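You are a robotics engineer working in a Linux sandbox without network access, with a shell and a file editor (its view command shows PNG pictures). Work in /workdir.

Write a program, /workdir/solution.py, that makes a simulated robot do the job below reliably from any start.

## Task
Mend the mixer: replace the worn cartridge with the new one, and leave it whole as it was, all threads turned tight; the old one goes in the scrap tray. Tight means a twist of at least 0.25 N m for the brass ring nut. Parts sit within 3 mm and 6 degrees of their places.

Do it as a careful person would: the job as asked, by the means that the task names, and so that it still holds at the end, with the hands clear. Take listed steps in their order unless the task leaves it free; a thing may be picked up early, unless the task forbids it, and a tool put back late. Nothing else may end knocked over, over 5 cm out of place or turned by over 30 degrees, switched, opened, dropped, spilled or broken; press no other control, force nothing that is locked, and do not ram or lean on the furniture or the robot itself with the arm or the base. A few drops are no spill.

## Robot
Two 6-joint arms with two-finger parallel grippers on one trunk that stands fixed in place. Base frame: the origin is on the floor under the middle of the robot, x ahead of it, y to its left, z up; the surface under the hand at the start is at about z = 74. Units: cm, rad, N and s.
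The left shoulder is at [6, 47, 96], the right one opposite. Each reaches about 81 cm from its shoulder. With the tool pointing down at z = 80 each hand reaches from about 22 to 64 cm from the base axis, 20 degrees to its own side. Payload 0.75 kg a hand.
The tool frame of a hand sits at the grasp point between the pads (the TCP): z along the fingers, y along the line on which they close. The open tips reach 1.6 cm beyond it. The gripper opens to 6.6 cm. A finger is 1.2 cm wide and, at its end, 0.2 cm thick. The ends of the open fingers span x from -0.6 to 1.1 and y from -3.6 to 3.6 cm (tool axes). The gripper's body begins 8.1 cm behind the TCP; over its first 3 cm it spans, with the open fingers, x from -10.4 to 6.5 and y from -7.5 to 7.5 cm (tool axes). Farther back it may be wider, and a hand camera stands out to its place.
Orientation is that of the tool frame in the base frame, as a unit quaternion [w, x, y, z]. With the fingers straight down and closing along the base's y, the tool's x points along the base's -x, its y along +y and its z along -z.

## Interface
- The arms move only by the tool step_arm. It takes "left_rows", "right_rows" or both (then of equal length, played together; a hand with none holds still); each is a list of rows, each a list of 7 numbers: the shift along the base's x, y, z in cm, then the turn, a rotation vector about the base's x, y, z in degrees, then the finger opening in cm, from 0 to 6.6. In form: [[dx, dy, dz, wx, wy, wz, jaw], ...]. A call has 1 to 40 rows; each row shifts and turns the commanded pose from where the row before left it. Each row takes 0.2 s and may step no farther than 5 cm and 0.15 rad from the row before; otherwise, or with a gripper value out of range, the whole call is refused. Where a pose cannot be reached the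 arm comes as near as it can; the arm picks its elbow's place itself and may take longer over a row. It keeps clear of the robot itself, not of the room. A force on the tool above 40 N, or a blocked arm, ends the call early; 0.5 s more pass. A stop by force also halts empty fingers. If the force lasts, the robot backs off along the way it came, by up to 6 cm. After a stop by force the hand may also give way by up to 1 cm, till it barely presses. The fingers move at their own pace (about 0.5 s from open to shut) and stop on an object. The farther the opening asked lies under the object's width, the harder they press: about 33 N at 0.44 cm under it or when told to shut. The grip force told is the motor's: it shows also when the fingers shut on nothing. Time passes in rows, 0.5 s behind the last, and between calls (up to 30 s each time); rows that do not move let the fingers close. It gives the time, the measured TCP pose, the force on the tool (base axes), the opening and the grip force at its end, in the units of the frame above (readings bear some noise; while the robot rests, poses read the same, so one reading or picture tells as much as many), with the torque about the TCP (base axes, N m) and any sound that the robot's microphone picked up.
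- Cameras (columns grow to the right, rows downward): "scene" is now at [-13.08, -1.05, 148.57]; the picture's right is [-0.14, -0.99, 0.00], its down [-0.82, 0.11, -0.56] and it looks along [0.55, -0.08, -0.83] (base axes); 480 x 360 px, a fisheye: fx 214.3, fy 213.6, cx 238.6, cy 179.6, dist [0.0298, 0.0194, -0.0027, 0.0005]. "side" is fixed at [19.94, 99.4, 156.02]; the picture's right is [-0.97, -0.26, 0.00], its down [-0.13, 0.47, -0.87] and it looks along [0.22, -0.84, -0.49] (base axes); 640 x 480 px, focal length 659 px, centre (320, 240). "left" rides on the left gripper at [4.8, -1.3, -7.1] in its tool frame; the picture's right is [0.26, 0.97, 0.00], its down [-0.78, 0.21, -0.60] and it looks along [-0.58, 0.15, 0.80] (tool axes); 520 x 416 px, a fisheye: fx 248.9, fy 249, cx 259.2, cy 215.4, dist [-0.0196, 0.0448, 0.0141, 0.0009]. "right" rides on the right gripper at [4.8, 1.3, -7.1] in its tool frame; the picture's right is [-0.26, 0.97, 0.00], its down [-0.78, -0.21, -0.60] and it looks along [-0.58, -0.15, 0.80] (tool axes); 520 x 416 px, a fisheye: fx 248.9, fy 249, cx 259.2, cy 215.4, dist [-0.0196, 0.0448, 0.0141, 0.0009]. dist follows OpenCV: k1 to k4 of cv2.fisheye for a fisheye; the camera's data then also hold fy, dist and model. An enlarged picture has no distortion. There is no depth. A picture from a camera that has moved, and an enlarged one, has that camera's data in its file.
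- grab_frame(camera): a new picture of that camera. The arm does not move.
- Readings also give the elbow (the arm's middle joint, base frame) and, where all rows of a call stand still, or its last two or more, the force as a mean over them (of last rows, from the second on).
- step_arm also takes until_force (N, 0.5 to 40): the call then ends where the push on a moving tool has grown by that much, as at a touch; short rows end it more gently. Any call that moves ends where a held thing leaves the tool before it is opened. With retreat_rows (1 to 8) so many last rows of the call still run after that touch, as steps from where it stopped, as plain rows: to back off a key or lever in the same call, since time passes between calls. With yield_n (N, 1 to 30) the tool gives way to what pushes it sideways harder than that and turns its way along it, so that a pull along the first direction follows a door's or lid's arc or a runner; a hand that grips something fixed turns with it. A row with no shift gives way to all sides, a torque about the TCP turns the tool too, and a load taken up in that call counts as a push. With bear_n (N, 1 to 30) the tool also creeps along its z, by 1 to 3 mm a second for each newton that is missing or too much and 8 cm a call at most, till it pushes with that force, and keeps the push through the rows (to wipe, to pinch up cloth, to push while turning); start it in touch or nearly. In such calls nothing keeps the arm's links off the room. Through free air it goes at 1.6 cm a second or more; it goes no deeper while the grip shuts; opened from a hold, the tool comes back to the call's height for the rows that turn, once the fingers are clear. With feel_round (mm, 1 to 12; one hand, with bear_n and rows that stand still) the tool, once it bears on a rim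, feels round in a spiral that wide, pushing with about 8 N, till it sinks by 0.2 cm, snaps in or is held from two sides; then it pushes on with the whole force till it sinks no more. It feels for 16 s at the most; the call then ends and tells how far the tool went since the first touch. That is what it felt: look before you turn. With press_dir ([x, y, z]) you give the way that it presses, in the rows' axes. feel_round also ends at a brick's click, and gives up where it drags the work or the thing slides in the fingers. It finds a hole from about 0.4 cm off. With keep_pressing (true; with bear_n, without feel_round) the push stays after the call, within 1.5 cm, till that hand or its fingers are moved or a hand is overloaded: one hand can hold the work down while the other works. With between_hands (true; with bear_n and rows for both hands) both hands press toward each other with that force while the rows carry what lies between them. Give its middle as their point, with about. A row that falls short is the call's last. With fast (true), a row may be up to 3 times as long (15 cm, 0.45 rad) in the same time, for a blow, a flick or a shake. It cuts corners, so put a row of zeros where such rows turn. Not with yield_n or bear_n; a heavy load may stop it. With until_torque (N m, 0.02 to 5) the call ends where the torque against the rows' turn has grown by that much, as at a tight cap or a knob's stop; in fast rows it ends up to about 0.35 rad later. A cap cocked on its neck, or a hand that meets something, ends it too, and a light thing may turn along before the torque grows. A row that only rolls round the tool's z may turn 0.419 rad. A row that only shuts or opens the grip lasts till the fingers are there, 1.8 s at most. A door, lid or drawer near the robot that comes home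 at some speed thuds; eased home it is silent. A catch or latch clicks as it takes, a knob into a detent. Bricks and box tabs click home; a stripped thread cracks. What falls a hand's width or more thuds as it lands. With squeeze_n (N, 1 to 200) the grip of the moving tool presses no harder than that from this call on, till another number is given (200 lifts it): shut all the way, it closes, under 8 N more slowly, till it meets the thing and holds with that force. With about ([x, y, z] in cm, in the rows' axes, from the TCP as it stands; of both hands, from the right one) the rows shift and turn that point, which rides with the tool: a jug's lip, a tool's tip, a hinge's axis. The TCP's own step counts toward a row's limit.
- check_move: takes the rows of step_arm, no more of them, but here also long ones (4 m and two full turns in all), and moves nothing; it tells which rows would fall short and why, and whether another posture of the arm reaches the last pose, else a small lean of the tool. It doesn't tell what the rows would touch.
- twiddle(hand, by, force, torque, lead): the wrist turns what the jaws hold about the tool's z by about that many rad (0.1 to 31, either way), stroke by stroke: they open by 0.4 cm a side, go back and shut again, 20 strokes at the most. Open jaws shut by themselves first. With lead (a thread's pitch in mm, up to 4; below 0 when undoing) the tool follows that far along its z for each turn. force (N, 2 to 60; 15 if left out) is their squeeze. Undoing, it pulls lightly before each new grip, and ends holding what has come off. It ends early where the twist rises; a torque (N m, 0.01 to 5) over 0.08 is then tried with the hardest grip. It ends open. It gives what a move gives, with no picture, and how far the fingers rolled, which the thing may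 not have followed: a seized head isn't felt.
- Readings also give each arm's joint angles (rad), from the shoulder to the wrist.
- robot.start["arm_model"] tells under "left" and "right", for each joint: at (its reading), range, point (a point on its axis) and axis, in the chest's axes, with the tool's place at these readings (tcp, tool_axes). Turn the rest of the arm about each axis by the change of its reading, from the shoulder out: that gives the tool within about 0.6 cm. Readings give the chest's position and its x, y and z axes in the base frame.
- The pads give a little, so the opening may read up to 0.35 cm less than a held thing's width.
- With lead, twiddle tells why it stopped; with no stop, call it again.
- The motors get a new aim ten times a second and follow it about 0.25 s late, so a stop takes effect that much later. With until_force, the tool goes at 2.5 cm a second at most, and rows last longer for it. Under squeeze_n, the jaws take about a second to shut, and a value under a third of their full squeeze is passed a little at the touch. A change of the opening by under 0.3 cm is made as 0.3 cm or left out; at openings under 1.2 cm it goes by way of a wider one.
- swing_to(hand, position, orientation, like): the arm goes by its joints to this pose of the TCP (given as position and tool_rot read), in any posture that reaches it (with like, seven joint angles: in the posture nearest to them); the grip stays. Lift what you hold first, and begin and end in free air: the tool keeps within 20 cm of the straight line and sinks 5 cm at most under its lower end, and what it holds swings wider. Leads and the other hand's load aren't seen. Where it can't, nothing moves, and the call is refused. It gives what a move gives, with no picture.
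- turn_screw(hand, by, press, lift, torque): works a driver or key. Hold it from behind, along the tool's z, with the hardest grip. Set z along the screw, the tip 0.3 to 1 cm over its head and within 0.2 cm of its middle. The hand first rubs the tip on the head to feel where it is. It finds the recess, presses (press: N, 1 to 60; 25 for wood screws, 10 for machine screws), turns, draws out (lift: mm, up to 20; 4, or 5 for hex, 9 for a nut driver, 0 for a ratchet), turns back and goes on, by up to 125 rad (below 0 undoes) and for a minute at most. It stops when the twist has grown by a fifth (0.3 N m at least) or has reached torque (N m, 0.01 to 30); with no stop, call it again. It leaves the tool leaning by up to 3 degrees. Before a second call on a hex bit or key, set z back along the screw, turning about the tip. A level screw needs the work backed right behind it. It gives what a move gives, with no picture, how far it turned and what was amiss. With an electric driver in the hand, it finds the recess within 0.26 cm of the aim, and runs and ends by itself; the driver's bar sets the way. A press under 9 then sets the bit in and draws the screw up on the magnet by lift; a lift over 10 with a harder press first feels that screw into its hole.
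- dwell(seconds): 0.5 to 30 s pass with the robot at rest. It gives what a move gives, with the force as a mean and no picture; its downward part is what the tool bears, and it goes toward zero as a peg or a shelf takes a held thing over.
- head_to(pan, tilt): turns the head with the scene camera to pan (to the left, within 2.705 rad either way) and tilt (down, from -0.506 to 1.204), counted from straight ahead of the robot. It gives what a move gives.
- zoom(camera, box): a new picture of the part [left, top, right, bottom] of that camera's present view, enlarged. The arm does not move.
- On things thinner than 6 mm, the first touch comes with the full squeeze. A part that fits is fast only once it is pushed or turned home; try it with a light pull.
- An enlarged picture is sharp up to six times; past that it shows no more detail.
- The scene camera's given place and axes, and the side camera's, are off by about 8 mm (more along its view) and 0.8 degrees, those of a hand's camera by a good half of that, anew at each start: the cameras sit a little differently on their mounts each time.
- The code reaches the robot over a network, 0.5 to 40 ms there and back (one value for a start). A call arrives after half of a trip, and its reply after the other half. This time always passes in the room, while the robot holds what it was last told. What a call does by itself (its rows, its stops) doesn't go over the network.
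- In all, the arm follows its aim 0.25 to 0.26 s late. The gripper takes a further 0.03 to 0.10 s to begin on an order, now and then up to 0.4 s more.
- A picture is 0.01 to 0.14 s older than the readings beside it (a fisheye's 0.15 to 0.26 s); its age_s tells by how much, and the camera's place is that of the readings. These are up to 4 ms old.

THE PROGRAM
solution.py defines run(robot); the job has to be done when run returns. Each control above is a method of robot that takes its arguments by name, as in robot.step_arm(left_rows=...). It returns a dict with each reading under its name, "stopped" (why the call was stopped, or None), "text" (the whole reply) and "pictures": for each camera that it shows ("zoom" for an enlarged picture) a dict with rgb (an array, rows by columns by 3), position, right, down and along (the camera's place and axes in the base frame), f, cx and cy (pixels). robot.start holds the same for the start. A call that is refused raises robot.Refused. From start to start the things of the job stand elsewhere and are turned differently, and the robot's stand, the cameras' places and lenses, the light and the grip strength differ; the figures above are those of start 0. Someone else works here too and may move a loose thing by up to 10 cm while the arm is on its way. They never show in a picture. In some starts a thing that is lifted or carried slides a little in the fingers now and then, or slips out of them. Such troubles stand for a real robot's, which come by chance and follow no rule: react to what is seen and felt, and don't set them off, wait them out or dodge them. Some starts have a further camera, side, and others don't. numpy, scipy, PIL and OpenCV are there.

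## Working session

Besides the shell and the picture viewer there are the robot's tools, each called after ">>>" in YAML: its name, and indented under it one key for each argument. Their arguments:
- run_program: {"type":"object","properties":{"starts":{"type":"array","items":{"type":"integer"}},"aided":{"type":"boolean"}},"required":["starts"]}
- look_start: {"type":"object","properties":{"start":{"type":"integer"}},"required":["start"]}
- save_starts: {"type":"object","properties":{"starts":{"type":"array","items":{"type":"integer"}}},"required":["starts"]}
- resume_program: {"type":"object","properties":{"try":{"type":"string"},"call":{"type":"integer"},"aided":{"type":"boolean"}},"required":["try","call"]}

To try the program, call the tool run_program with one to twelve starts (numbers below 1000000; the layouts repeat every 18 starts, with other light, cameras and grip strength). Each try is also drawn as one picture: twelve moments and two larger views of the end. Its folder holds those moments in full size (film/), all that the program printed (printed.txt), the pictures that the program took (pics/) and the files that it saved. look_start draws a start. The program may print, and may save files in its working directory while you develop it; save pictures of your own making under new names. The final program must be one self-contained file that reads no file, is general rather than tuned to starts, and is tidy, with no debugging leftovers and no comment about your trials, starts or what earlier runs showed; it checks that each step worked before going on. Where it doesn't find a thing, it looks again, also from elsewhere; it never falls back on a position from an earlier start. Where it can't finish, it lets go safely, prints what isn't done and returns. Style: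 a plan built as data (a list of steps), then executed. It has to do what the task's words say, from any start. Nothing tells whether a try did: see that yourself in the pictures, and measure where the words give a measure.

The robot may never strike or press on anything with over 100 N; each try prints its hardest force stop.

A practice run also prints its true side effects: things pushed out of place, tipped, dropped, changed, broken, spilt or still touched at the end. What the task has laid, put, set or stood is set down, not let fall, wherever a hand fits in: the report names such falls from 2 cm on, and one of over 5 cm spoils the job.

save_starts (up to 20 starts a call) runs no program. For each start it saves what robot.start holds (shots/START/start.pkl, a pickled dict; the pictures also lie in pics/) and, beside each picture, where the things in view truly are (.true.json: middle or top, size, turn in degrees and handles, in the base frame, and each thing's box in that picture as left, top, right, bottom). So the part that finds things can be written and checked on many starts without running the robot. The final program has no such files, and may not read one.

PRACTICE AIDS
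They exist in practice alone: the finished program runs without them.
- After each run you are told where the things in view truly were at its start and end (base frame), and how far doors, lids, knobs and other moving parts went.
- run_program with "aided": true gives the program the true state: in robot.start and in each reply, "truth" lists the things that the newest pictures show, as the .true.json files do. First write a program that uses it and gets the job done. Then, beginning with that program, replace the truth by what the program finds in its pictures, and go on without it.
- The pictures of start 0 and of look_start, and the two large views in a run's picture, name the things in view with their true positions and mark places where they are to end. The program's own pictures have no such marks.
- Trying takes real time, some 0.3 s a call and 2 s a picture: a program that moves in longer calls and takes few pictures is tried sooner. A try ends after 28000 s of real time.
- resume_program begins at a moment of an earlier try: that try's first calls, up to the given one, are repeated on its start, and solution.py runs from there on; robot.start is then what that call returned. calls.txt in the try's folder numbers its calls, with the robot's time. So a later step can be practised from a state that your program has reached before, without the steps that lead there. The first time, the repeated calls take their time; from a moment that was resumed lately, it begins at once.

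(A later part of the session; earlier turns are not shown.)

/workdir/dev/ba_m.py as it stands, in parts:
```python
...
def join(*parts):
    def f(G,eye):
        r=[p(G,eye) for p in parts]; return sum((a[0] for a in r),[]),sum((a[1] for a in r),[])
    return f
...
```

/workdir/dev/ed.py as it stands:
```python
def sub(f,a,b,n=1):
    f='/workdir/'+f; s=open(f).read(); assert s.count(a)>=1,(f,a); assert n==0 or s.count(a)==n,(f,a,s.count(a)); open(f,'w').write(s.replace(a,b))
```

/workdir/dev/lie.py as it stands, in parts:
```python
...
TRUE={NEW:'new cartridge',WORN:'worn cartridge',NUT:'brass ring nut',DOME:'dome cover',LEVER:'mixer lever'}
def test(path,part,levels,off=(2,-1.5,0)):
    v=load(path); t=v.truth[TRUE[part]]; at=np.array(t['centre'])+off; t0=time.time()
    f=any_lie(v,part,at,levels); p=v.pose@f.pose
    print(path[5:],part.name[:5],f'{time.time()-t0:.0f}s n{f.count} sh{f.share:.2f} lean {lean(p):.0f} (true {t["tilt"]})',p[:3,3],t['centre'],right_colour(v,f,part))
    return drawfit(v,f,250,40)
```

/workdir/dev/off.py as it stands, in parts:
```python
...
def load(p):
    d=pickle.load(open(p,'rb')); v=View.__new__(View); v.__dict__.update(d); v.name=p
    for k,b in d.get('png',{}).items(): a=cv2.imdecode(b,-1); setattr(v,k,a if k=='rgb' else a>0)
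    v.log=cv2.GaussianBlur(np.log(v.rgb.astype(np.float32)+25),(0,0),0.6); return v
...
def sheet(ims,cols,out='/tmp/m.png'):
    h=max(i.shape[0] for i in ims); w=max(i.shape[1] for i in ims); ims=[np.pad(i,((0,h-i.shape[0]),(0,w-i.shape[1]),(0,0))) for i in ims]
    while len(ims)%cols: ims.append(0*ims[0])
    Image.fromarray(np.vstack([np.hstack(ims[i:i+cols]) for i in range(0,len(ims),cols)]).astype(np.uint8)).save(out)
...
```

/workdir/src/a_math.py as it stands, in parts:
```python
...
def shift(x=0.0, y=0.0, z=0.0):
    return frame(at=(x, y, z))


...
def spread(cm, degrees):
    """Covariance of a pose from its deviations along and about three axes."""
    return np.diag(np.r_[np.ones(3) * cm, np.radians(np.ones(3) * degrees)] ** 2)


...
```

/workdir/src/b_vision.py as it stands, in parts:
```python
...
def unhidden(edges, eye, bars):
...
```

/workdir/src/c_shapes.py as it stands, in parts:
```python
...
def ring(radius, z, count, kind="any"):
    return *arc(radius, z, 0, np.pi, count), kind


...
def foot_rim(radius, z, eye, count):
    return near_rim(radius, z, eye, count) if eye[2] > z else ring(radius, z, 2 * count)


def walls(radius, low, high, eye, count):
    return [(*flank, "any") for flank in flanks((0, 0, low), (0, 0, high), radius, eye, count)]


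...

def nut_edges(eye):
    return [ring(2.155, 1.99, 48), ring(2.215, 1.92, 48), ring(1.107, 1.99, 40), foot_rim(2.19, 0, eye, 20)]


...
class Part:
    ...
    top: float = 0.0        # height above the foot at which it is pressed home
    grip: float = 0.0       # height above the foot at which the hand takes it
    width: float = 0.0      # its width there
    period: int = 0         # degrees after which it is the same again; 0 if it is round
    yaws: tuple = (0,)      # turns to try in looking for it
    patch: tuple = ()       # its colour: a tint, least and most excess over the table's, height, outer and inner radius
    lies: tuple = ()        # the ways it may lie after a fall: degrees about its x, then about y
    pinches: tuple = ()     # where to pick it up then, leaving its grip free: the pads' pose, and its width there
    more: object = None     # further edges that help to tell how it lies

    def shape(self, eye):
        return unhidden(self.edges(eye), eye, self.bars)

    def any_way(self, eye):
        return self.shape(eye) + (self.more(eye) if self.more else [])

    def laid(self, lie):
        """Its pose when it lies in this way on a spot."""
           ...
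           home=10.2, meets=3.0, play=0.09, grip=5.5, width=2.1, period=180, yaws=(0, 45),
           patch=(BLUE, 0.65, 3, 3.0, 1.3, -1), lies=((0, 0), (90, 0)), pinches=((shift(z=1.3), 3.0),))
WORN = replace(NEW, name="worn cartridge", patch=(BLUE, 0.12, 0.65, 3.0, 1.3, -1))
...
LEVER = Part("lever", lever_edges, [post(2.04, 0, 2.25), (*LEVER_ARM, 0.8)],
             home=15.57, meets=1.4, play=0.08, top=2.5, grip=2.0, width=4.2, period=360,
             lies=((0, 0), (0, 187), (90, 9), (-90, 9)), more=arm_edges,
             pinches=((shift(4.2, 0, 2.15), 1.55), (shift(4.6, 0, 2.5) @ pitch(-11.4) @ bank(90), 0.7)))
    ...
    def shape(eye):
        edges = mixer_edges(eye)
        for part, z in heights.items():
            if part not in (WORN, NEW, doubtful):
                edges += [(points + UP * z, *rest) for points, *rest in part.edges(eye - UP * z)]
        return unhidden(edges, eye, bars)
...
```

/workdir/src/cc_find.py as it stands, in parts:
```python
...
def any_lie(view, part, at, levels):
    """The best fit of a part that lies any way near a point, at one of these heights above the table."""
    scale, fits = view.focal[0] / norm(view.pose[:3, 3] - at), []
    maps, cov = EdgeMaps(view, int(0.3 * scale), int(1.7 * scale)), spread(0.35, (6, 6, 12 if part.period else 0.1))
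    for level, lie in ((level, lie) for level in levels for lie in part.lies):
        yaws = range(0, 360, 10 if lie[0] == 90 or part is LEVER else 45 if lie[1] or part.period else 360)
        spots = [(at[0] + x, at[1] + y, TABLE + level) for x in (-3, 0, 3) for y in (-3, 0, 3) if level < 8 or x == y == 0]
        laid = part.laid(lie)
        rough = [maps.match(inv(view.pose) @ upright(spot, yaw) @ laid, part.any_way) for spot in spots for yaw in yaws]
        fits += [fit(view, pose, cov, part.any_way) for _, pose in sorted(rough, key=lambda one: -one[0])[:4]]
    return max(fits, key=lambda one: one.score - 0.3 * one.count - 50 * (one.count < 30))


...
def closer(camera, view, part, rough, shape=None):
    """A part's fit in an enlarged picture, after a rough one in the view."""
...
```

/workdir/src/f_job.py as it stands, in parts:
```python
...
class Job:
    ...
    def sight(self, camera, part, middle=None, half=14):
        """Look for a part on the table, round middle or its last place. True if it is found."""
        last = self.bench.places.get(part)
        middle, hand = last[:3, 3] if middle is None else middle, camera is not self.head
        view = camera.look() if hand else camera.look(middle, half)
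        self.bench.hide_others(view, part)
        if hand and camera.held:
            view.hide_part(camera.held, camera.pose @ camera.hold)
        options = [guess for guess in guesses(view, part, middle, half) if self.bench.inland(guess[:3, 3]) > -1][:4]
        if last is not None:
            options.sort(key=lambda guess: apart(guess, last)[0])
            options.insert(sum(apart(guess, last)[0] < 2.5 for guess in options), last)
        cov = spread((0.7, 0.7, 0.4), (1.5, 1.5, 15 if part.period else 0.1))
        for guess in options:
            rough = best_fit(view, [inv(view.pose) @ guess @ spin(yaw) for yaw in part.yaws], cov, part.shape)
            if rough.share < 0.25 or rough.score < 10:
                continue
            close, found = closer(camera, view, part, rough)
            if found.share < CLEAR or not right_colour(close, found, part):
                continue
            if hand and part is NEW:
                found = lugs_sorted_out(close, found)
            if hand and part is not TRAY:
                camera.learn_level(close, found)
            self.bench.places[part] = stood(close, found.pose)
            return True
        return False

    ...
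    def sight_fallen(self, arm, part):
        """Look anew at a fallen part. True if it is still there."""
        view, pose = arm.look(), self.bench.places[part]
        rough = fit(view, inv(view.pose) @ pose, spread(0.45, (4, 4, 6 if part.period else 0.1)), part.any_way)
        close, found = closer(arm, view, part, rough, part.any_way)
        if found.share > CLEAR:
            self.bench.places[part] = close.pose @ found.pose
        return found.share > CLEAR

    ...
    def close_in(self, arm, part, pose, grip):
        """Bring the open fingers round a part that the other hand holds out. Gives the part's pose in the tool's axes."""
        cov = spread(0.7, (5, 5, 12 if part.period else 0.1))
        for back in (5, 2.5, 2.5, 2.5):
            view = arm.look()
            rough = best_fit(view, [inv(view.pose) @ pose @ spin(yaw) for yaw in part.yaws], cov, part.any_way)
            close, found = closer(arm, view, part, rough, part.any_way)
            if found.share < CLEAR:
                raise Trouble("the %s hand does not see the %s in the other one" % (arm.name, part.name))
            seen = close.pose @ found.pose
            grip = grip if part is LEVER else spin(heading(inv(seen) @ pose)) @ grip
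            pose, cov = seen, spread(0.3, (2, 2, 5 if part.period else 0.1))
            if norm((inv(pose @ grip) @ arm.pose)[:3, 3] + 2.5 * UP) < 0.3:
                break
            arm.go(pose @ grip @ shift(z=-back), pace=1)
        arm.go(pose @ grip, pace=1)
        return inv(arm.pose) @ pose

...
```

```bash
cd /workdir; for f in dev/wrap.py dev/inject.py dev/drop.py dev/lie.py dev/off.py dev/s.sh; do echo "=== $f"; cat $f; done
```

```text
=== dev/wrap.py


import pickle, sys, io, time, traceback
from PIL import Image
np.set_printoptions(precision=2, suppress=True, linewidth=200)
LOG = open('log.txt', 'w'); DEPTH = [0]; SPY = [None]
RESUME = None
def log(*a): print(' ' * DEPTH[0] + ' '.join(str(x) for x in a), file=LOG, flush=True)
PARTS = {p.name: p for p in (MIXER, NEW, WORN, NUT, DOME, LEVER, TRAY)}
TRUE = {'new cartridge': 'new cartridge', 'worn cartridge': 'worn cartridge', 'ring nut': 'brass ring nut', 'dome cover': 'dome cover', 'lever': 'mixer lever', 'scrap tray': 'scrap tray'}
class Spy:
    def __init__(s, robot):
        s.r = robot; s.start = robot.start; s.Refused = robot.Refused; s.truth = {}; s.n = 0; s.take(robot.start); s.clock = 0
    def take(s, r):
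        for t in r.get('truth') or []:
            if 'centre' in t: s.truth[t['name']] = dict(t, n=s.n)
    def __getattr__(s, name):
        f = getattr(s.r, name)
        def call(**kw):
            r = f(**kw); s.n += 1; s.take(r); s.clock = r.get('clock', s.clock)
            if 'clock' in r and name != 'head_to':
                h = kw.get('hand') or ('left' if 'left_rows' in kw else 'right')
                std = ('clock', 'left_', 'right_', 'chest', 'head pan', 'left joints', 'right joints')
                ex = ' | '.join(l for l in r['text'].split('\n') if not l.startswith(std))
                o = {k: v for k, v in kw.items() if not k.endswith('rows') and k != 'hand'}
                rows = np.array(kw.get(h + '_rows', [[0] * 7]))
                if name == 'dwell':
                    log(f"#{s.n} dwel gap={r['right_finger_gap']},{r['left_finger_gap']} {ex[:300] if 'heard' in ex else ''}")
                else:
                    log(f"#{s.n} {h[0]} n{len(rows)} d{rows[:,:3].sum(0)} w{rows[:,3:6].sum(0).round(1)} {o or ''} t={r['clock']} p={r[h+'_position']} F={r[h+'_ft_force']} Tz={r[h+'_wrist_torque'][2]} gap={r[h+'_finger_gap']} gf={r[h+'_gripper_force']} {ex[:300]}")
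            return r
        return call
def truth(part):
    t = SPY[0].truth.get(TRUE.get(part.name))
    return '' if t is None else f"<true#{t['n']} {t['centre']} foot {t['foot_top_z'][0]} yaw {wrap(t['yaw'] + 90):.1f} tilt {t['tilt']}>"
def pstr(T): return f"{T[:3,3]} z{np.degrees(T[:2,2]).round(1)} yaw {heading(T):.1f}"
def show(a):
    if isinstance(a, (Part, Arm)): return a.name
    if isinstance(a, np.ndarray): return pstr(a) if a.shape == (4, 4) else str(a)
    if isinstance(a, (View, Fit, Head)) or callable(a): return type(a).__name__
    if isinstance(a, float): return f'{a:.2f}'
    return str(a)[:60]
def traced(cls, name, after=None, quiet=False):
    f = getattr(cls, name)
    def g(s, *a, **k):
        if not quiet: log('>', name, getattr(s, 'name', ''), *[show(x) for x in a], *[f'{p}={show(x)}' for p, x in k.items()], f'@{SPY[0].n}')
        DEPTH[0] += 1
        try:
            r = f(s, *a, **k)
            if after: after(s, r, *a, **k)
            return r
        except Trouble as e:
            if not getattr(e, 'told', 0): log('!!', e); e.told = 1
            raise
        finally: DEPTH[0] -= 1
    g.__name__ = name; setattr(cls, name, g)
VIEWS = []
def draw(view):
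    im = view.rgb.copy(); im[view.hidden] = im[view.hidden] * 0.8 + np.array([0, 0, 40])
    for f in view.fits:
        if f.count:
            for u, g in zip(f.pixels, f.matches): cv2.circle(im, tuple(int(a) for a in np.round(u * 16)), 14, (int(255 * (1 - g)), int(255 * g), 0), -1, cv2.LINE_AA, 4)
    return im
def flush():
    for v in VIEWS:
        Image.fromarray(draw(v)).save(f'v{v.n}.jpg', quality=88)
        d = {k: x for k, x in v.__dict__.items() if k not in ('log', 'fits', 'rgb', 'hidden', 'rim')}
        d['png'] = {k: cv2.imencode('.png', getattr(v, k).astype(np.uint8))[1] for k in ('rgb', 'hidden', 'rim')}
        pickle.dump(d, open(f'v{v.n}.pkl', 'wb'))
    VIEWS.clear()
_init = View.__init__
def init(s, picture):
    _init(s, picture); s.fits = []; s.asked = []; s.n = SPY[0].n; s.truth = dict(SPY[0].truth)
    if s.n: VIEWS.append(s)
View.__init__ = init
_fit = fit
def fit(view, guess, cov, shape):
    f = _fit(view, guess, cov, shape); view.fits.append(f); who = getattr(getattr(shape, '__self__', None), 'name', None) or shape.__qualname__.split('.')[0]
    view.asked.append((who, guess, cov, f.pose))
    d = untwist(inv(guess) @ f.pose); log(f'fit v{view.n} {who} n{f.count} sc{f.score:.0f} sh{f.share:.2f} d{d[:3]} {np.degrees(d[3:]).round(1)}'); return f
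def a_sight(s, r, camera, part, *a): log('= sight', part.name, r and pstr(s.bench.places[part]), truth(part))
def a_hold(s, r, *a):
    log('= hold', s.held.name, pstr(inv(s.hold) ), 'at', pstr(s.pose @ s.hold), truth(s.held))
def a_settle(s, r, pose, tip=0.0, *a, **k): log('= miss', ((s.pose - pose) @ [0, 0, tip, 1])[:3], f'{apart(s.pose, pose)[1]:.2f}')
def a_place(s, r, *a): log('= place', r, 'err', np.degrees(s.errors[:6]).round(1), s.errors[6:9], 'tool', pstr(s.pose @ DOWN))
def a_lower(s, r, *a): log(f'= z {s.pose[2,3]:.2f} strain {s.strain:.2f}', *([pstr(s.pose @ s.hold)] if s.held else []))
def a_survey(s, r): log('= mixer', pstr(s.bench.mixer), truth(DOME), [f'{-apply(inv(b), s.bench.mixer[:3,3])[0]:.1f}/{heading(b):.0f}' for b in s.bench.borders])
AFTER = {'sight': a_sight, 'survey': a_survey}
for n, f in list(vars(Job).items()):
    if callable(f) and n not in ('__init__', 'park', 'clear_of_mixer', 'locate', 'grip_nut'): traced(Job, n, AFTER.get(n))
def a_round(s, r, c, k): log('= round', c - apply(s.pose, (PAD, 0, 0)))
traced(Arm, 'roll_round', a_round, True); traced(Arm, 'measure_hold', a_hold, True); traced(Arm, 'settle', a_settle); traced(Arm, 'learn_place', a_place, True); traced(Arm, 'lower', a_lower, True)
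PLAN = [(n, getattr(Job, f.__name__), *a) for n, f, *a in PLAN]
class P(pickle.Pickler):
    def persistent_id(s, o):
        return 'robot' if isinstance(o, Spy) else o.name if isinstance(o, Part) else 'Job' if o is Job else None
def state(job):
    d = lambda o, skip=(): {k: v for k, v in o.__dict__.items() if k not in skip}
    return dict(arms=[d(a, ('reply', 'wide')) for a in job.arms], bench=job.bench and d(job.bench), job=d(job, ('arms', 'bench', 'head', 'main')), n=SPY[0].n,
                wide=job.head and d(job.head.wide, ('fits',)))
_attempt = attempt
def attempt(job, name, step, *things):
    flush(); k = [p[0] for p in PLAN].index(name); log(f'==== {k} {name} @{SPY[0].n} t={SPY[0].clock}')
    P(open(f'ck{SPY[0].n}.pkl', 'wb')).dump(dict(state(job), step=k))
    return _attempt(job, name, step, *things)
def restored(path):
    class U(pickle.Unpickler):
        def persistent_load(s, i): return SPY[0] if i == 'robot' else PARTS[i]
    d = U(open(path, 'rb')).load()
    def make(cls, dd): o = cls.__new__(cls); o.__dict__.update(dd); return o
    job = make(Job, d['job']); job.arms = [make(Arm, a) for a in d['arms']]; job.main = job.arms[0]; job.bench = make(Bench, d['bench'])
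    job.head = make(Head, dict(robot=SPY[0], wide=make(View, dict(d['wide'], fits=[])))); SPY[0].n = d['n']
    return job, d['step']
_run = run
def run(robot):
    global Job, PLAN
    SPY[0] = Spy(robot)
    try:
        if RESUME:
            job, k = restored(RESUME[0])
            for step in PLAN[k:RESUME[1]]:
                if not attempt(job, *step): print('FAILED', step[0]); break
        else: _run(SPY[0])
    except Exception:
        log(traceback.format_exc()); print(traceback.format_exc()[-600:])
    finally:
        log(f'==== end @{SPY[0].n} t={SPY[0].clock}'); flush()
=== dev/inject.py

# dev only: imitate a slip-out by opening the fingers after so many rows of a carry
DROP = {}
_play = Arm.play
def play(s, rows, **o):
    if s.held and s.held.name in DROP:
        k = DROP[s.held.name]
        if k >= len(rows): DROP[s.held.name] -= len(rows)
        else:
            del DROP[s.held.name]; rows = [list(r) for r in rows[:k + 3]]
            for r in rows[k:]: r[6] = min(s.held.width + 0.5, 6.6)
            log('DROP', s.held.name)
            rows += [[0] * 6 + [rows[-1][6]]] * 2
            part, s.held = s.held, None
            _play(s, rows); DROPPED.append((s.pose @ s.hold)[:3, 3]); s.held = part
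            _play(s, [[0] * 6 + [0]] * 2)
    return _play(s, rows, **o)
Arm.play = play
DROPPED = []
=== dev/drop.py

def _run(robot):
    job = Job(robot); rng = np.random.default_rng(int(abs(robot.start['right_position'][0]) * 1000))
    for step in PLAN[:4]: attempt(job, *step)
    for name, step, part in PLAN[4:8]:
        DROP[part.name] = int(rng.integers(7, 22)); k = DROP[part.name]; DROPPED.clear()
        for tries in range(3):
            try: step(job, part); break
            except Trouble as e:
                job.recover()
                if DROPPED: break
        if not DROPPED: print(part.name, 'no drop'); DROP.clear(); continue
        robot.dwell(seconds=4)
        for a in job.arms: job.park(a)
        n0 = robot.n
        for m, h in AREAS: job.head.look(np.array([*m, TABLE]), h)
        t = robot.truth.get(TRUE[part.name]); c = np.array(t['centre']); M = np.array(T0)
        rel = lambda p: (spin(35)[:3, :3] @ (p - [*M[:2], 74])).round(1)
        print(part.name[:5], f'row {k} from', rel(DROPPED[0]), 'to', rel(c) if t['n'] > n0 else 'unseen', 'tilt', t['tilt'])
        if t['n'] > n0 and 73 < c[2] < 95:
            c0 = c + job.bench.mixer[:3, 3] - [*M[:2], 74]
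            job.head.look(c0, 12); job.head.look(c0, 6)
            for arm in sorted(job.arms, key=lambda a: norm(a.points[1] - c))[:1]:
                for up, ask in ((22, 0), (11, 40)):
                    try:
                        job.travel(arm, arm.within_reach(arm.facing([*c0[:2], max(c0[2] + up, 99 * (norm(rel(c)[:2]) < 13))], ask)))
                        arm.look(); arm.enlarge(c0 + 5 * np.array([[1, 1, 0], [-1, -1, 0], [1, -1, 0], [-1, 1, 0]]))
                    except Trouble: pass
            if norm(rel(c)[:2]) < 4 and c[2] > 85:
                job.bench.seated[part] = part.home + THREAD * (part is NUT)
                try: job.take_out(part) if part is not NUT else (job.take(job.main, part), job.bench.forget(part), job.rise(job.main, 6)); job.set_aside(job.main)
                except Trouble as e: print(e); return
        flush()
_survey = Job.survey
T0 = []
def survey(job): _survey(job); T0[:] = SPY[0].truth['dome cover']['centre']
PLAN[0] = (PLAN[0][0], survey)
=== dev/lie.py
exec(open('/workdir/dev/off.py').read())
import os
TRUE={NEW:'new cartridge',WORN:'worn cartridge',NUT:'brass ring nut',DOME:'dome cover',LEVER:'mixer lever'}
def test(path,part,levels,off=(2,-1.5,0)):
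    v=load(path); t=v.truth[TRUE[part]]; at=np.array(t['centre'])+off; t0=time.time()
    f=any_lie(v,part,at,levels); p=v.pose@f.pose
    print(path[5:],part.name[:5],f'{time.time()-t0:.0f}s n{f.count} sh{f.share:.2f} lean {lean(p):.0f} (true {t["tilt"]})',p[:3,3],t['centre'],right_colour(v,f,part))
    return drawfit(v,f,250,40)
=== dev/off.py
import sys,pickle,glob,json,time
for f in sorted(glob.glob('/workdir/src/*.py')): exec(compile(open(f).read(),f,'exec'))
from PIL import Image
np.set_printoptions(precision=2,suppress=True,linewidth=200)
def load(p):
    d=pickle.load(open(p,'rb')); v=View.__new__(View); v.__dict__.update(d); v.name=p
    for k,b in d.get('png',{}).items(): a=cv2.imdecode(b,-1); setattr(v,k,a if k=='rgb' else a>0)
    v.log=cv2.GaussianBlur(np.log(v.rgb.astype(np.float32)+25),(0,0),0.6); return v
SC=[f'/workdir/runs/033_start{k}' for k in range(12)]+[f'/workdir/runs/034_start{k}' for k in range(30,36)]
def sheet(ims,cols,out='/tmp/m.png'):
    h=max(i.shape[0] for i in ims); w=max(i.shape[1] for i in ims); ims=[np.pad(i,((0,h-i.shape[0]),(0,w-i.shape[1]),(0,0))) for i in ims]
    while len(ims)%cols: ims.append(0*ims[0])
    Image.fromarray(np.vstack([np.hstack(ims[i:i+cols]) for i in range(0,len(ims),cols)]).astype(np.uint8)).save(out)
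def drawfit(v,f,size=400,pad=15):
    p=f.pixels; c=(p.min(0)+p.max(0))/2; h=(p.max(0)-p.min(0)).max()+2*pad; x0,y0=c-h/2; k=size/h
    im=cv2.warpAffine(v.rgb,np.array([[k,0,-x0*k],[0,k,-y0*k]]),(size,size),flags=cv2.INTER_CUBIC)
    for u,g in zip(p,f.matches): cv2.circle(im,tuple(int(a) for a in np.round((u-[x0,y0])*k*16)),14,(int(255*(1-g)),int(255*g),0),-1,cv2.LINE_AA,4)
    return im
=== dev/s.sh
#!/bin/bash
# s.sh LOG FROM TO [pattern] : compact excerpt between call numbers
python3 - "$@" <<'P'
import sys,re
f,a,b=sys.argv[1],int(sys.argv[2]),int(sys.argv[3]); pat=sys.argv[4] if len(sys.argv)>4 else '.'
n=0
for l in open(f if f.endswith('txt') else f+'/log.txt'):
    m=re.match(r' *(#|fit v)(\d+)',l) or re.search(r'(@)(\d+)',l)
    if m: n=int(m.group(2))
    if a<=n<=b and re.search(pat,l) and not re.match(r' *#\d+ dwel gap=\S+ *$',l):
        l=re.sub(r'\s+',' ',l.strip()).replace('[ ','[').replace(' ]',']').replace(', ',' ').replace('d[0. 0. 0.] ','').replace('w[0. 0. 0.] ','')
        l=re.sub(r' t=[\d.]+ p=\[[^\]]*\]','',l); print(l[:260])
P
```

```bash
cd /workdir && for f in dev/dry.py dev/dry2.sh dev/under.py dev/h1.py; do echo "=== $f"; cat $f; done; ls runs | tail -50
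```

```text
=== dev/dry.py
exec(open('/workdir/dev/off.py').read())
LAY={0:((42,-17),(54.9,-2.7),(35.1,-5.5)),1:((37,-7),(39.6,12.3),(44.2,25.9)),2:((42,-7),(37.5,15.6),(51.9,14.5)),3:((47,-12),(39.1,6.5),(55.6,17.9)),4:((42,-12),(33.8,0),(48.1,7.8)),5:((37,-7),(32,11.2),(45.5,16.5)),6:((47,-22),(56.8,-3.6),(45.5,9.1)),7:((42,-17),(28.6,-12.2),(33.5,-1.4)),8:((42,-12),(52,5.7),(39.8,26.1)),9:((47,-17),(47.6,-2.9),(51.5,9.3)),10:((42,-7),(30.4,-2.9),(33.8,15.6)),11:((37,-12),(27.2,.8),(38.4,26.7)),12:((42,-22),(50,-7),(35.3,11.3)),13:((42,-12),(34.7,1.6),(32.7,18.7)),14:((42,-22),(35.8,-7.9),(34.2,3.1)),15:((47,-17),(47.9,7.1),(51.9,19.5)),16:((47,-17),(52.3,-4.3),(52.3,10.7)),17:((42,-12),(29,-8.5),(43.9,7.4))}
class R: Refused=KeyError
class DArm(Arm):
    def go(s,*poses,pace=0,jaw=None):
        p=np.array(s.joints_along(between([s.pose,*poses],2.5))); s.joints=p[-1]; s.jaw=jaw or s.jaw; J.q3=min(J.q3,np.degrees(p[:,2].min())); (np.degrees(p[:,2].min())<24) and J.out.append(f"<q3 {np.degrees(p[:,2]).round()} {poses[-1][:3,3]}>")
        if (p<s.limits[:,0]+.05).any() or (p>s.limits[:,1]-.05).any(): J.out.append('L%s'%np.degrees(p[((p<s.limits[:,0]+.05)|(p>s.limits[:,1]-.05)).any(1)][-1]).round())
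    def settle(s,pose,*a,**k): s.go(pose)
    def lower(s,cm): s.go(shift(z=-cm)@s.pose); s.snapped=s.held is DOME or s.held is None
    def grip(s,jaw):
        s.gap=s.jaw=jaw
        if jaw>0: s.held=None
    def shut_on(s,p): s.gap=p.width
    def look(s): return True
    def measure_hold(s,v): pass
class DJob(Job):
    def sight(s,*a): return True
    def sight_mixer(s,*a): return True
    def unscrew(s): pass
    def screw_home(s): pass
    def press_on(s,p): s.main.snapped=False; s.main.push=0; Job.press_on(s,p)
    def check_seat(s,p): pass
    def travel(s,arm,goal,jaw=OPEN):
        st=arm.pose; r=s.bench.route(arm,goal,jaw); s.room=min(s.room,s.bench.room(between([st,*r],1),hand_boxes(arm.gap if arm.held else jaw,arm.held,arm.hold),s.bench.obstacles()).min())
        if arm.held: s.top=max(s.top,max((p@arm.hold)[2,3] for p in r)-74)
        Job.travel(s,arm,goal,jaw)
    def set_down(s,arm,pose):
        p=arm.held; t=pose@inv(arm.hold); s.out.append(f'{arm.name[0]}:{p.name[:4]}({pose[0,3]:.0f},{pose[1,3]:.0f}) t{lean(t@DOWN):.0f} r{s.bench.room([t],hand_boxes(opening(p),p,arm.hold),s.bench.obstacles(p),0)[0]:.1f}')
        s.marks.append((p,pose,t,arm.name)); Job.set_down(s,arm,pose)
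    def take(s,arm,part,tilts=(0,)):
        Job.take(s,arm,part,tilts)
        if part not in s.bench.seated:
            r=s.bench.room([arm.pose],hand_boxes(opening(part)),s.bench.obstacles(part),0)[0]
            if r<2: s.out.append(f'(take {part.name[:4]} r{r:.1f})')
BD=pickle.load(open('/workdir/dev/borders.pkl','rb')); import os; ONLY=[int(a) for a in os.environ.get('ONLY','').split()]
ims=[]; rng=np.random.default_rng(int(sys.argv[1]) if len(sys.argv)>1 else 0); move=float(sys.argv[2]) if len(sys.argv)>2 else 0
for d in SC:
    k=int(d.split('start')[-1])%18; m,c,t=LAY[k]; t0=time.time()
    if ONLY and k not in ONLY: continue
    r=R(); r.start=pickle.load(open(f'/workdir/shots/{k}/start.pkl','rb'))
    J=DJob.__new__(DJob); J.robot=r; J.arms=[DArm(r,n) for n in('right','left')]; J.bench=None; J.arms[0].push=J.arms[1].push=0; J.out=[]; J.marks=[]; J.q3=99; J.room=9; J.top=0; J.main=J.arms[0]
    for a in J.arms: J.park(a)
    v=load(d+'/all.pkl'); at=np.array([*m,74.])
    front,*sides,lf=[None if b is None else shift(*at)@b for b in BD[k]]
    B=J.bench=Bench(upright(at,-35),[e for e in(front,*sides,lf) if e is not None],lf)
    B.places[NEW]=upright((*c,74),rng.uniform(0,180)); B.places[TRAY]=upright((*t,74),v.truth.get('scrap tray',{'yaw':0})['yaw'])
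    if move:
        p=[NEW,TRAY][rng.integers(2)]
        for _ in range(200):
            a=rng.uniform(0,6.3); q=shift(move*np.cos(a),move*np.sin(a))@B.places[p]; rad=2.5 if p is NEW else 7
            if B.inland(q[:3,3])>rad and norm(B.obstacles(p)[:,:2]-q[:2,3],axis=1).min()>rad: B.places[p]=q; break
        J.out.append(f'[{p.name[:4]}->{q[0,3]:.0f},{q[1,3]:.0f}]')
    new0=B.places[NEW]; ob=B.obstacles()
    try:
        for name,f,*a in PLAN[4:]: getattr(J,f.__name__)(*a)
    except Trouble as e: J.out.append(f'FAIL {name}: {e}')
    print(k,f'{time.time()-t0:.0f}s q3 {J.q3:.0f} room {J.room:.1f} top {J.top:.0f}',' '.join(J.out),flush=True)
    im=np.full((260,330,3),255,np.uint8); P=lambda p:(int(165-4*(p[1]+3)),int(260-4*(p[0]-12)))
    for b in B.borders: cv2.line(im,P(apply(b,(0,-80,0))),P(apply(b,(0,80,0))),(0,0,0),1)
    for p in ob: cv2.circle(im,P(p),1,(120,120,120),-1)
    for p,pose,tl,n in J.marks:
        for q in apply(pose,np.vstack(p.skin())): cv2.circle(im,P(q),1,{LEVER:(0,0,0),DOME:(0,160,160),NUT:(220,170,0),NEW:(0,0,255),WORN:(200,0,200)}[p],-1)
        cv2.line(im,P(apply(tl,(0,-4,0))),P(apply(tl,(0,4,0))),(0,200,0) if n=='right' else (255,0,0),1)
    cv2.putText(im,str(k),(5,20),0,.6,(0,0,0)); ims.append(im)
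sheet(ims,5,os.environ.get("OUT","/tmp/m.png"))
=== dev/dry2.sh
#!/bin/bash
# dry2.sh [seed] [move]: all 18 layouts on two CPUs -> /tmp/m.png
cd /workdir; export OMP_NUM_THREADS=1 OPENBLAS_NUM_THREADS=1
ONLY="0 1 2 3 4 5 6 7 8" OUT=/tmp/a.png python3 dev/dry.py "$@" > /tmp/a.txt 2>&1 &
ONLY="9 10 11 12 13 14 15 16 17" OUT=/tmp/b.png python3 dev/dry.py "$@" > /tmp/b.txt 2>&1; wait
cat /tmp/a.txt /tmp/b.txt
python3 -c "
from PIL import Image; import numpy as np
Image.fromarray(np.vstack([np.array(Image.open(f'/tmp/{k}.png')) for k in 'ab'])).save('/tmp/m.png')"
=== dev/under.py
exec(open('/workdir/dev/off.py').read())
d='/workdir/runs/041_start143'
def hollow(rings,mouth,eye):
    out=[]
    for r,z in rings:
        p,dd,k=ring(r,z,40); ok=(norm((p+(eye-p)*z/(z-eye[2]))[:,:2],axis=1)<=mouth+.01)|(z<.12); out.append((p[ok],dd[ok],k))
    return out
def response(v,pose,edges,sig=0.9):
    pr=Probe(v,pose,lambda e:edges,3)
    return (clearness(pr.peaks)*np.exp(-.5*(pr.steps/sig)**2)).max(1).sum() if pr.count else 0
def table(n,name,h):
    v=load(f'{d}/v{n}.pkl'); t=v.truth[name]; return v,inv(v.pose)@upright([t['centre'][0]+.85,t['centre'][1]-.28,74+h])@pitch(180)
def hand(n): v=load(f'{d}/v{n}.pkl'); return v,v.asked[0][1]
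if __name__=='__main__':
  ims=[]
  for part,views,rings,mouth in ((DOME,[table(n,'dome cover',4) for n in (190,183,195,202)]+[hand(n) for n in (138,143,149,155)],[(2.36,.08),(2.45,0),(1.14,3.9),(2.34,3.05)],2.36),
                                (NUT,[table(n,'brass ring nut',2) for n in (328,335,340,347)]+[hand(n) for n in (285,290,294,299)],[(2.0,0),(1.11,1.7),(1.22,1.6)],1.85)):
    sh=lambda e: part.shape(e)+hollow(rings,mouth,e)
    fs=[best_fit(v,[g@shift(x,y,z) for x,y,z in ((0,0,0),(.4,0,0),(-.4,0,0),(0,.4,0),(0,-.4,0),(0,0,.7),(0,0,-.7))],spread(.3,(4,4,.1)),sh) for v,g in views]
    for it in range(5):
        for k,(r,z) in enumerate(rings):
            opts=[(r+a,z+b) for a in (-.02,-.01,0,.01,.02) for b in ((-.06,-.03,0,.03,.06) if z>.12 else (0,))]
            rings[k]=max(opts,key=lambda o:sum(response(v,f.pose,hollow([o],mouth,inv(f.pose)[:3,3])) for (v,_),f in zip(views,fs)))
        fs=[fit(v,f.pose,spread(.1,(1,1,.1)),sh) for (v,_),f in zip(views,fs)]
    print(np.round(rings,2).tolist(),[f'{f.share:.2f}' for f in fs]); ims+=[drawfit(v,f,220) for (v,_),f in zip(views,fs)]
  sheet(ims,8)
=== dev/h1.py

MEETING = np.array([36, 0, 112.0])
def meeting(giver, taker, grip):
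    own = inv(giver.hold)
    align = Rotation.align_vectors([[0, taker.side, 0]], [unit(own[:3, 2] - grip[:3, 2])])[0].as_matrix()
    poses = [shift(*MEETING) @ pitch(d) @ frame(align) for d in range(0, 360, 20)]
    eff = [max(giver.effort(p @ own), taker.effort(p @ grip)) for p in poses]
    log('effort', np.array(eff))
    return poses[int(np.argmin(eff))]
def pad(at, theta, phi=0): return shift(*at) @ spin(phi) @ pitch(-theta) @ DOWN @ shift(x=-PAD, z=-0.8)
def hand(job, giver, taker, grip, width, take=True):
    part = giver.held
    pose = meeting(giver, taker, grip)
    job.park(taker); job.park(giver)
    giver.swing(pose @ inv(giver.hold)); giver.look()
    log('giver', np.degrees(giver.joints), pstr(giver.pose @ giver.hold), truth(part))
    taker.grip(min(width + 2.6, OPEN))
    pose = giver.pose @ giver.hold
    taker.swing(pose @ grip @ shift(z=-9))
    for back, cm, dg in ((5, 0.8, 4), (2.5, .4, 3), (2.5, .3, 2), (0, .3, 2)):
        view = taker.look()
        rough = fit(view, inv(view.pose) @ pose, spread(cm, dg), part.shape)
        close, found = closer(taker, view, part, rough)
        seen = close.pose @ found.pose
        log('taker', np.degrees(taker.joints), 'seen', pstr(seen), f'{found.share:.2f}', 'off', untwist(inv(pose) @ seen)[:3], 'tool in grip', untwist(inv(seen @ grip) @ taker.pose)[:3], truth(part))
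        if found.share > 0.3: pose = seen
        if back or take: taker.go(pose @ grip @ shift(z=-back), pace=1)
    log('arrived', untwist(inv(pose @ grip) @ taker.pose)[:3])
    taker.look()
    if take:
        taker.grip(0); hold = inv(taker.pose) @ pose
        giver.grip(OPEN)
        print(part.name, 'gap', taker.gap)
    giver.go(giver.pose @ shift(z=-7), pace=1); giver.swing(giver.parking)
    if take:
        taker.held, taker.hold = replace(part, width=width), hold; taker.look()
    taker.swing(taker.parking)
    if take:
        v = taker.look(); taker.enlarge(apply(taker.pose @ hold, np.vstack(part.skin(.7)))); taker.held = part; part.width, w = width, part.width; return w
def _run(robot):
    job = Job(robot)
    for step in PLAN[:4]: attempt(job, *step)
    R, L = job.arms
    for part, grip, width in ((LEVER, pad((4.2, 0, 2.2), 180), 1.4), (DOME, pad((0, 0, 1.6), 180, 90), 5.2), (NUT, pad((0, 0, 1.0), 110, 90), 4.4)):
        try:
            job.take_out(part)
            if part is not LEVER: grip = spin(heading(inv(R.hold) @ DOWN)) @ grip
            else: grip = grip
            w = hand(job, R, L, grip, width)
            at = np.array([job.bench.mixer[0, 3] - 3, 30 - 9 * len(job.bench.places) + 18 + 8, TABLE])
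            tool = L.facing(at + 12 * UP); low = (apply(tool @ L.hold, np.vstack(part.skin()))[:, 2].min() - TABLE)
            L.go(shift(z=14) @ tool, shift(z=0.6 - low) @ tool); L.look(); L.grip(OPEN); part.width = w
            job.bench.places[part] = upright(at)
            for up, ask in ((5, 0), (12, 50), (5, -60), (18, 0)):
                L.go(L.facing(at + up * UP + 2 * UP, ask)); L.look(); L.enlarge(at + np.array([[7, 7, 0], [-7, -7, 0], [7, -7, 0], [-7, 7, 0]]) * (1 if part is LEVER else .5)); log(truth(part))
            L.go(L.parking); flush()
        except (Trouble, robot.Refused) as e:
            print(part.name, e); log(e); break
033_start11
033_start2
033_start3
033_start4
033_start5
033_start6
033_start7
033_start8
033_start9
034_start30
034_start31
034_start32
034_start33
034_start34
034_start35
035_start14
036_start0
036_start1
036_start10
036_start3
036_start7
036_start9
037_start3
038_start0
038_start1
038_start10
038_start11
038_start2
038_start3
038_start4
038_start5
038_start6
038_start7
038_start8
038_start9
039_start109
039_start112
039_start114
039_start115
039_start116
039_start118
040_start126
040_start128
040_start129
040_start132
040_start134
040_start135
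040_start137
040_start138
041_start143
```

```bash
cd /workdir && cat > /tmp/q.py <<'E'
import pickle,glob,re
TR=['worn cartridge','brass ring nut','dome cover','mixer lever']
for d in sorted(glob.glob('runs/040_*')):
    out=[]
    for f in sorted(glob.glob(d+'/v*.pkl'),key=lambda s:int(re.findall(r'v(\d+)',s)[-1])):
        v=pickle.load(open(f,'rb'))
        for n in TR:
            t=v['truth'].get(n)
            if t and t['n']==v['n'] and t['tilt']>30 and v['dist'] is None and v['pose'][2,3]<130:
                out.append(f"{v['n']}:{n[:4]}{t['tilt']:.0f}z{t['centre'][2]:.0f}")
    print(d,' '.join(out))
E
python3 /tmp/q.py
```

```text
runs/040_start126 80:mixe173z75 85:mixe173z75 114:mixe173z75 119:mixe173z75 149:mixe173z75 160:mixe173z75 243:mixe173z75 247:mixe173z75 266:mixe173z75 278:mixe173z75 310:worn90z76 310:mixe173z75 315:worn90z76 315:mixe173z75
runs/040_start128 88:mixe173z1 92:mixe173z1 110:mixe173z1 125:mixe173z1 213:mixe173z1 217:mixe173z1 248:mixe173z1 263:mixe173z1
runs/040_start129 
runs/040_start132 272:worn90z76 277:worn90z76
runs/040_start134 90:mixe90z2 94:mixe90z2 115:mixe90z2
runs/040_start135 83:mixe173z1 88:mixe173z1 111:mixe173z1 124:mixe173z1 205:mixe173z1 209:mixe173z1 234:mixe173z1 238:mixe173z1
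runs/040_start137 
runs/040_start138 89:mixe90z2 93:mixe90z2
```

View /tmp/m.png

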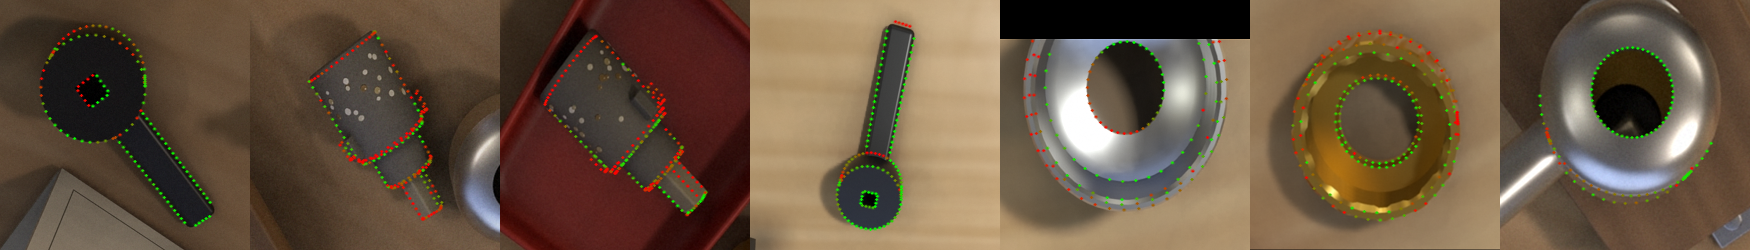

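```bash
cd /workdir && cat > /tmp/q.py <<'E'
exec(open('/workdir/dev/lie.py').read())
def plain(eye):
    return [foot_rim(1.5, 0.05, eye, 16), *walls(1.5, 0.2, 3.3, eye, 18), ring(1.48, 3.5, 20), *walls(1.05, 3.8, 4.8, eye, 6), ring(1.03, 4.95, 14)]
W=replace(WORN,edges=plain,period=0); TRUE[W]=TRUE[WORN]
ims=[]
for p in ('040_start126/v310','040_start126/v315','040_start132/v272','040_start132/v277'):
    for part in (WORN,W):
        ims.append(test('runs/'+p+'.pkl',part,[0],(1,-1,0)))
sheet(ims,4)
E
python3 /tmp/q.py
```

```text
040_start126/v310.pkl worn  8s n216 sh0.33 lean 86 (true 90) [30.87 -7.97 74.86] [34.0, -4.7, 75.9] True
040_start126/v310.pkl worn  2s n86 sh0.48 lean 88 (true 90) [30.88 -8.21 74.93] [34.0, -4.7, 75.9] True
040_start126/v315.pkl worn  8s n183 sh0.32 lean 93 (true 90) [30.78 -8.02 75.8 ] [34.0, -4.7, 75.9] True
040_start126/v315.pkl worn  3s n83 sh0.58 lean 90 (true 90) [30.79 -8.21 75.81] [34.0, -4.7, 75.9] True
040_start132/v272.pkl worn  8s n198 sh0.30 lean 90 (true 90) [ 36.91 -16.35  75.63] [39.7, -14.3, 75.5] True
040_start132/v272.pkl worn  2s n86 sh0.52 lean 87 (true 90) [ 36.9  -16.39  75.54] [39.7, -14.3, 75.5] True
040_start132/v277.pkl worn  8s n201 sh0.33 lean 90 (true 90) [ 36.95 -16.38  75.62] [39.7, -14.3, 75.5] True
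040_start132/v277.pkl worn  3s n87 sh0.49 lean 87 (true 90) [ 36.96 -16.37  75.53] [39.7, -14.3, 75.5] True
```

View /tmp/m.png

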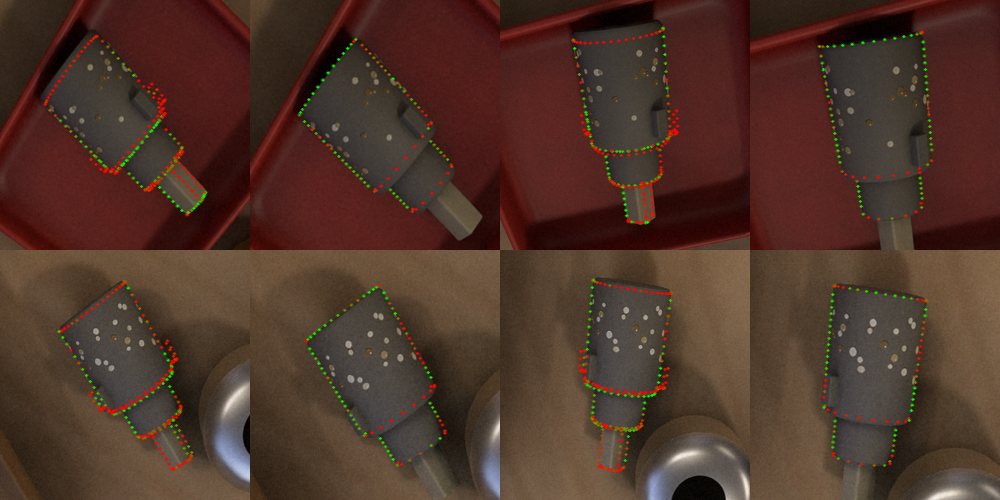

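```bash
cd /workdir && python3 - <<'E'
exec(open('dev/ed.py').read())
sub('src/c_shapes.py','''def nut_edges(eye):''','''def plain_cartridge_edges(eye):
    return [foot_rim(1.5, 0, eye, 16), *walls(1.5, 0.2, 3.3, eye, 18), ring(1.48, 3.5, 16),
            *walls(1.05, 3.8, 4.8, eye, 6), ring(1.03, 4.95, 12), ring(0.45, 6.745, 10)]


def nut_edges(eye):''')
sub('src/c_shapes.py','''    more: object = None     # further edges that help to tell how it lies
''','''    plain: object = None    # a simpler outline for a fallen one
    more: object = None     # further edges that help to tell how it lies
''')
sub('src/c_shapes.py','''        return self.shape(eye) + (self.more(eye) if self.more else [])''',
'''        return unhidden((self.plain or self.edges)(eye), eye, self.bars) + (self.more(eye) if self.more else [])''')
sub('src/c_shapes.py','''lies=((0, 0), (90, 0)), pinches=((shift(z=1.3), 3.0),))''','''lies=((0, 0), (90, 0)), pinches=((shift(z=1.3), 3.0),),
           plain=plain_cartridge_edges)''')
sub('src/cc_find.py','''spread(0.35, (6, 6, 12 if part.period else 0.1))''','''spread(0.35, (6, 6, 12 if part is LEVER else 0.1))''')
sub('src/cc_find.py','''45 if lie[1] or part.period else 360''','''45 if lie[1] else 360''')
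sub('src/f_job.py','''spread(0.45, (4, 4, 6 if part.period else 0.1))''','''spread(0.45, (4, 4, 6 if part is LEVER else 0.1))''')
sub('src/f_job.py','''        cov = spread(0.7, (5, 5, 12 if part.period else 0.1))''','''        cov = spread(0.7, (5, 5, 15 if part.period else 0.1))''')
sub('src/f_job.py','''for yaw in part.yaws], cov, part.any_way)
            close, found = closer(arm, view, part, rough, part.any_way)''','''for yaw in part.yaws], cov, part.shape)
            close, found = closer(arm, view, part, rough)''')
E
cat > /tmp/q.py <<'E'
exec(open('/workdir/dev/lie.py').read())
ims=[]
for p in ('040_start126/v310','040_start126/v315','040_start132/v272','040_start132/v277'):
    ims.append(test('runs/'+p+'.pkl',WORN,[0],(1,-1,0)))
sheet(ims,4)
E
python3 /tmp/q.py
```

```text
040_start126/v310.pkl worn  3s n89 sh0.52 lean 86 (true 90) [30.77 -8.1  75.38] [34.0, -4.7, 75.9] True
040_start126/v315.pkl worn  3s n97 sh0.54 lean 88 (true 90) [30.79 -8.12 75.7 ] [34.0, -4.7, 75.9] True
040_start132/v272.pkl worn  3s n101 sh0.51 lean 90 (true 90) [ 36.9  -16.35  75.65] [39.7, -14.3, 75.5] True
040_start132/v277.pkl worn  3s n100 sh0.51 lean 90 (true 90) [ 36.95 -16.38  75.64] [39.7, -14.3, 75.5] True
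```

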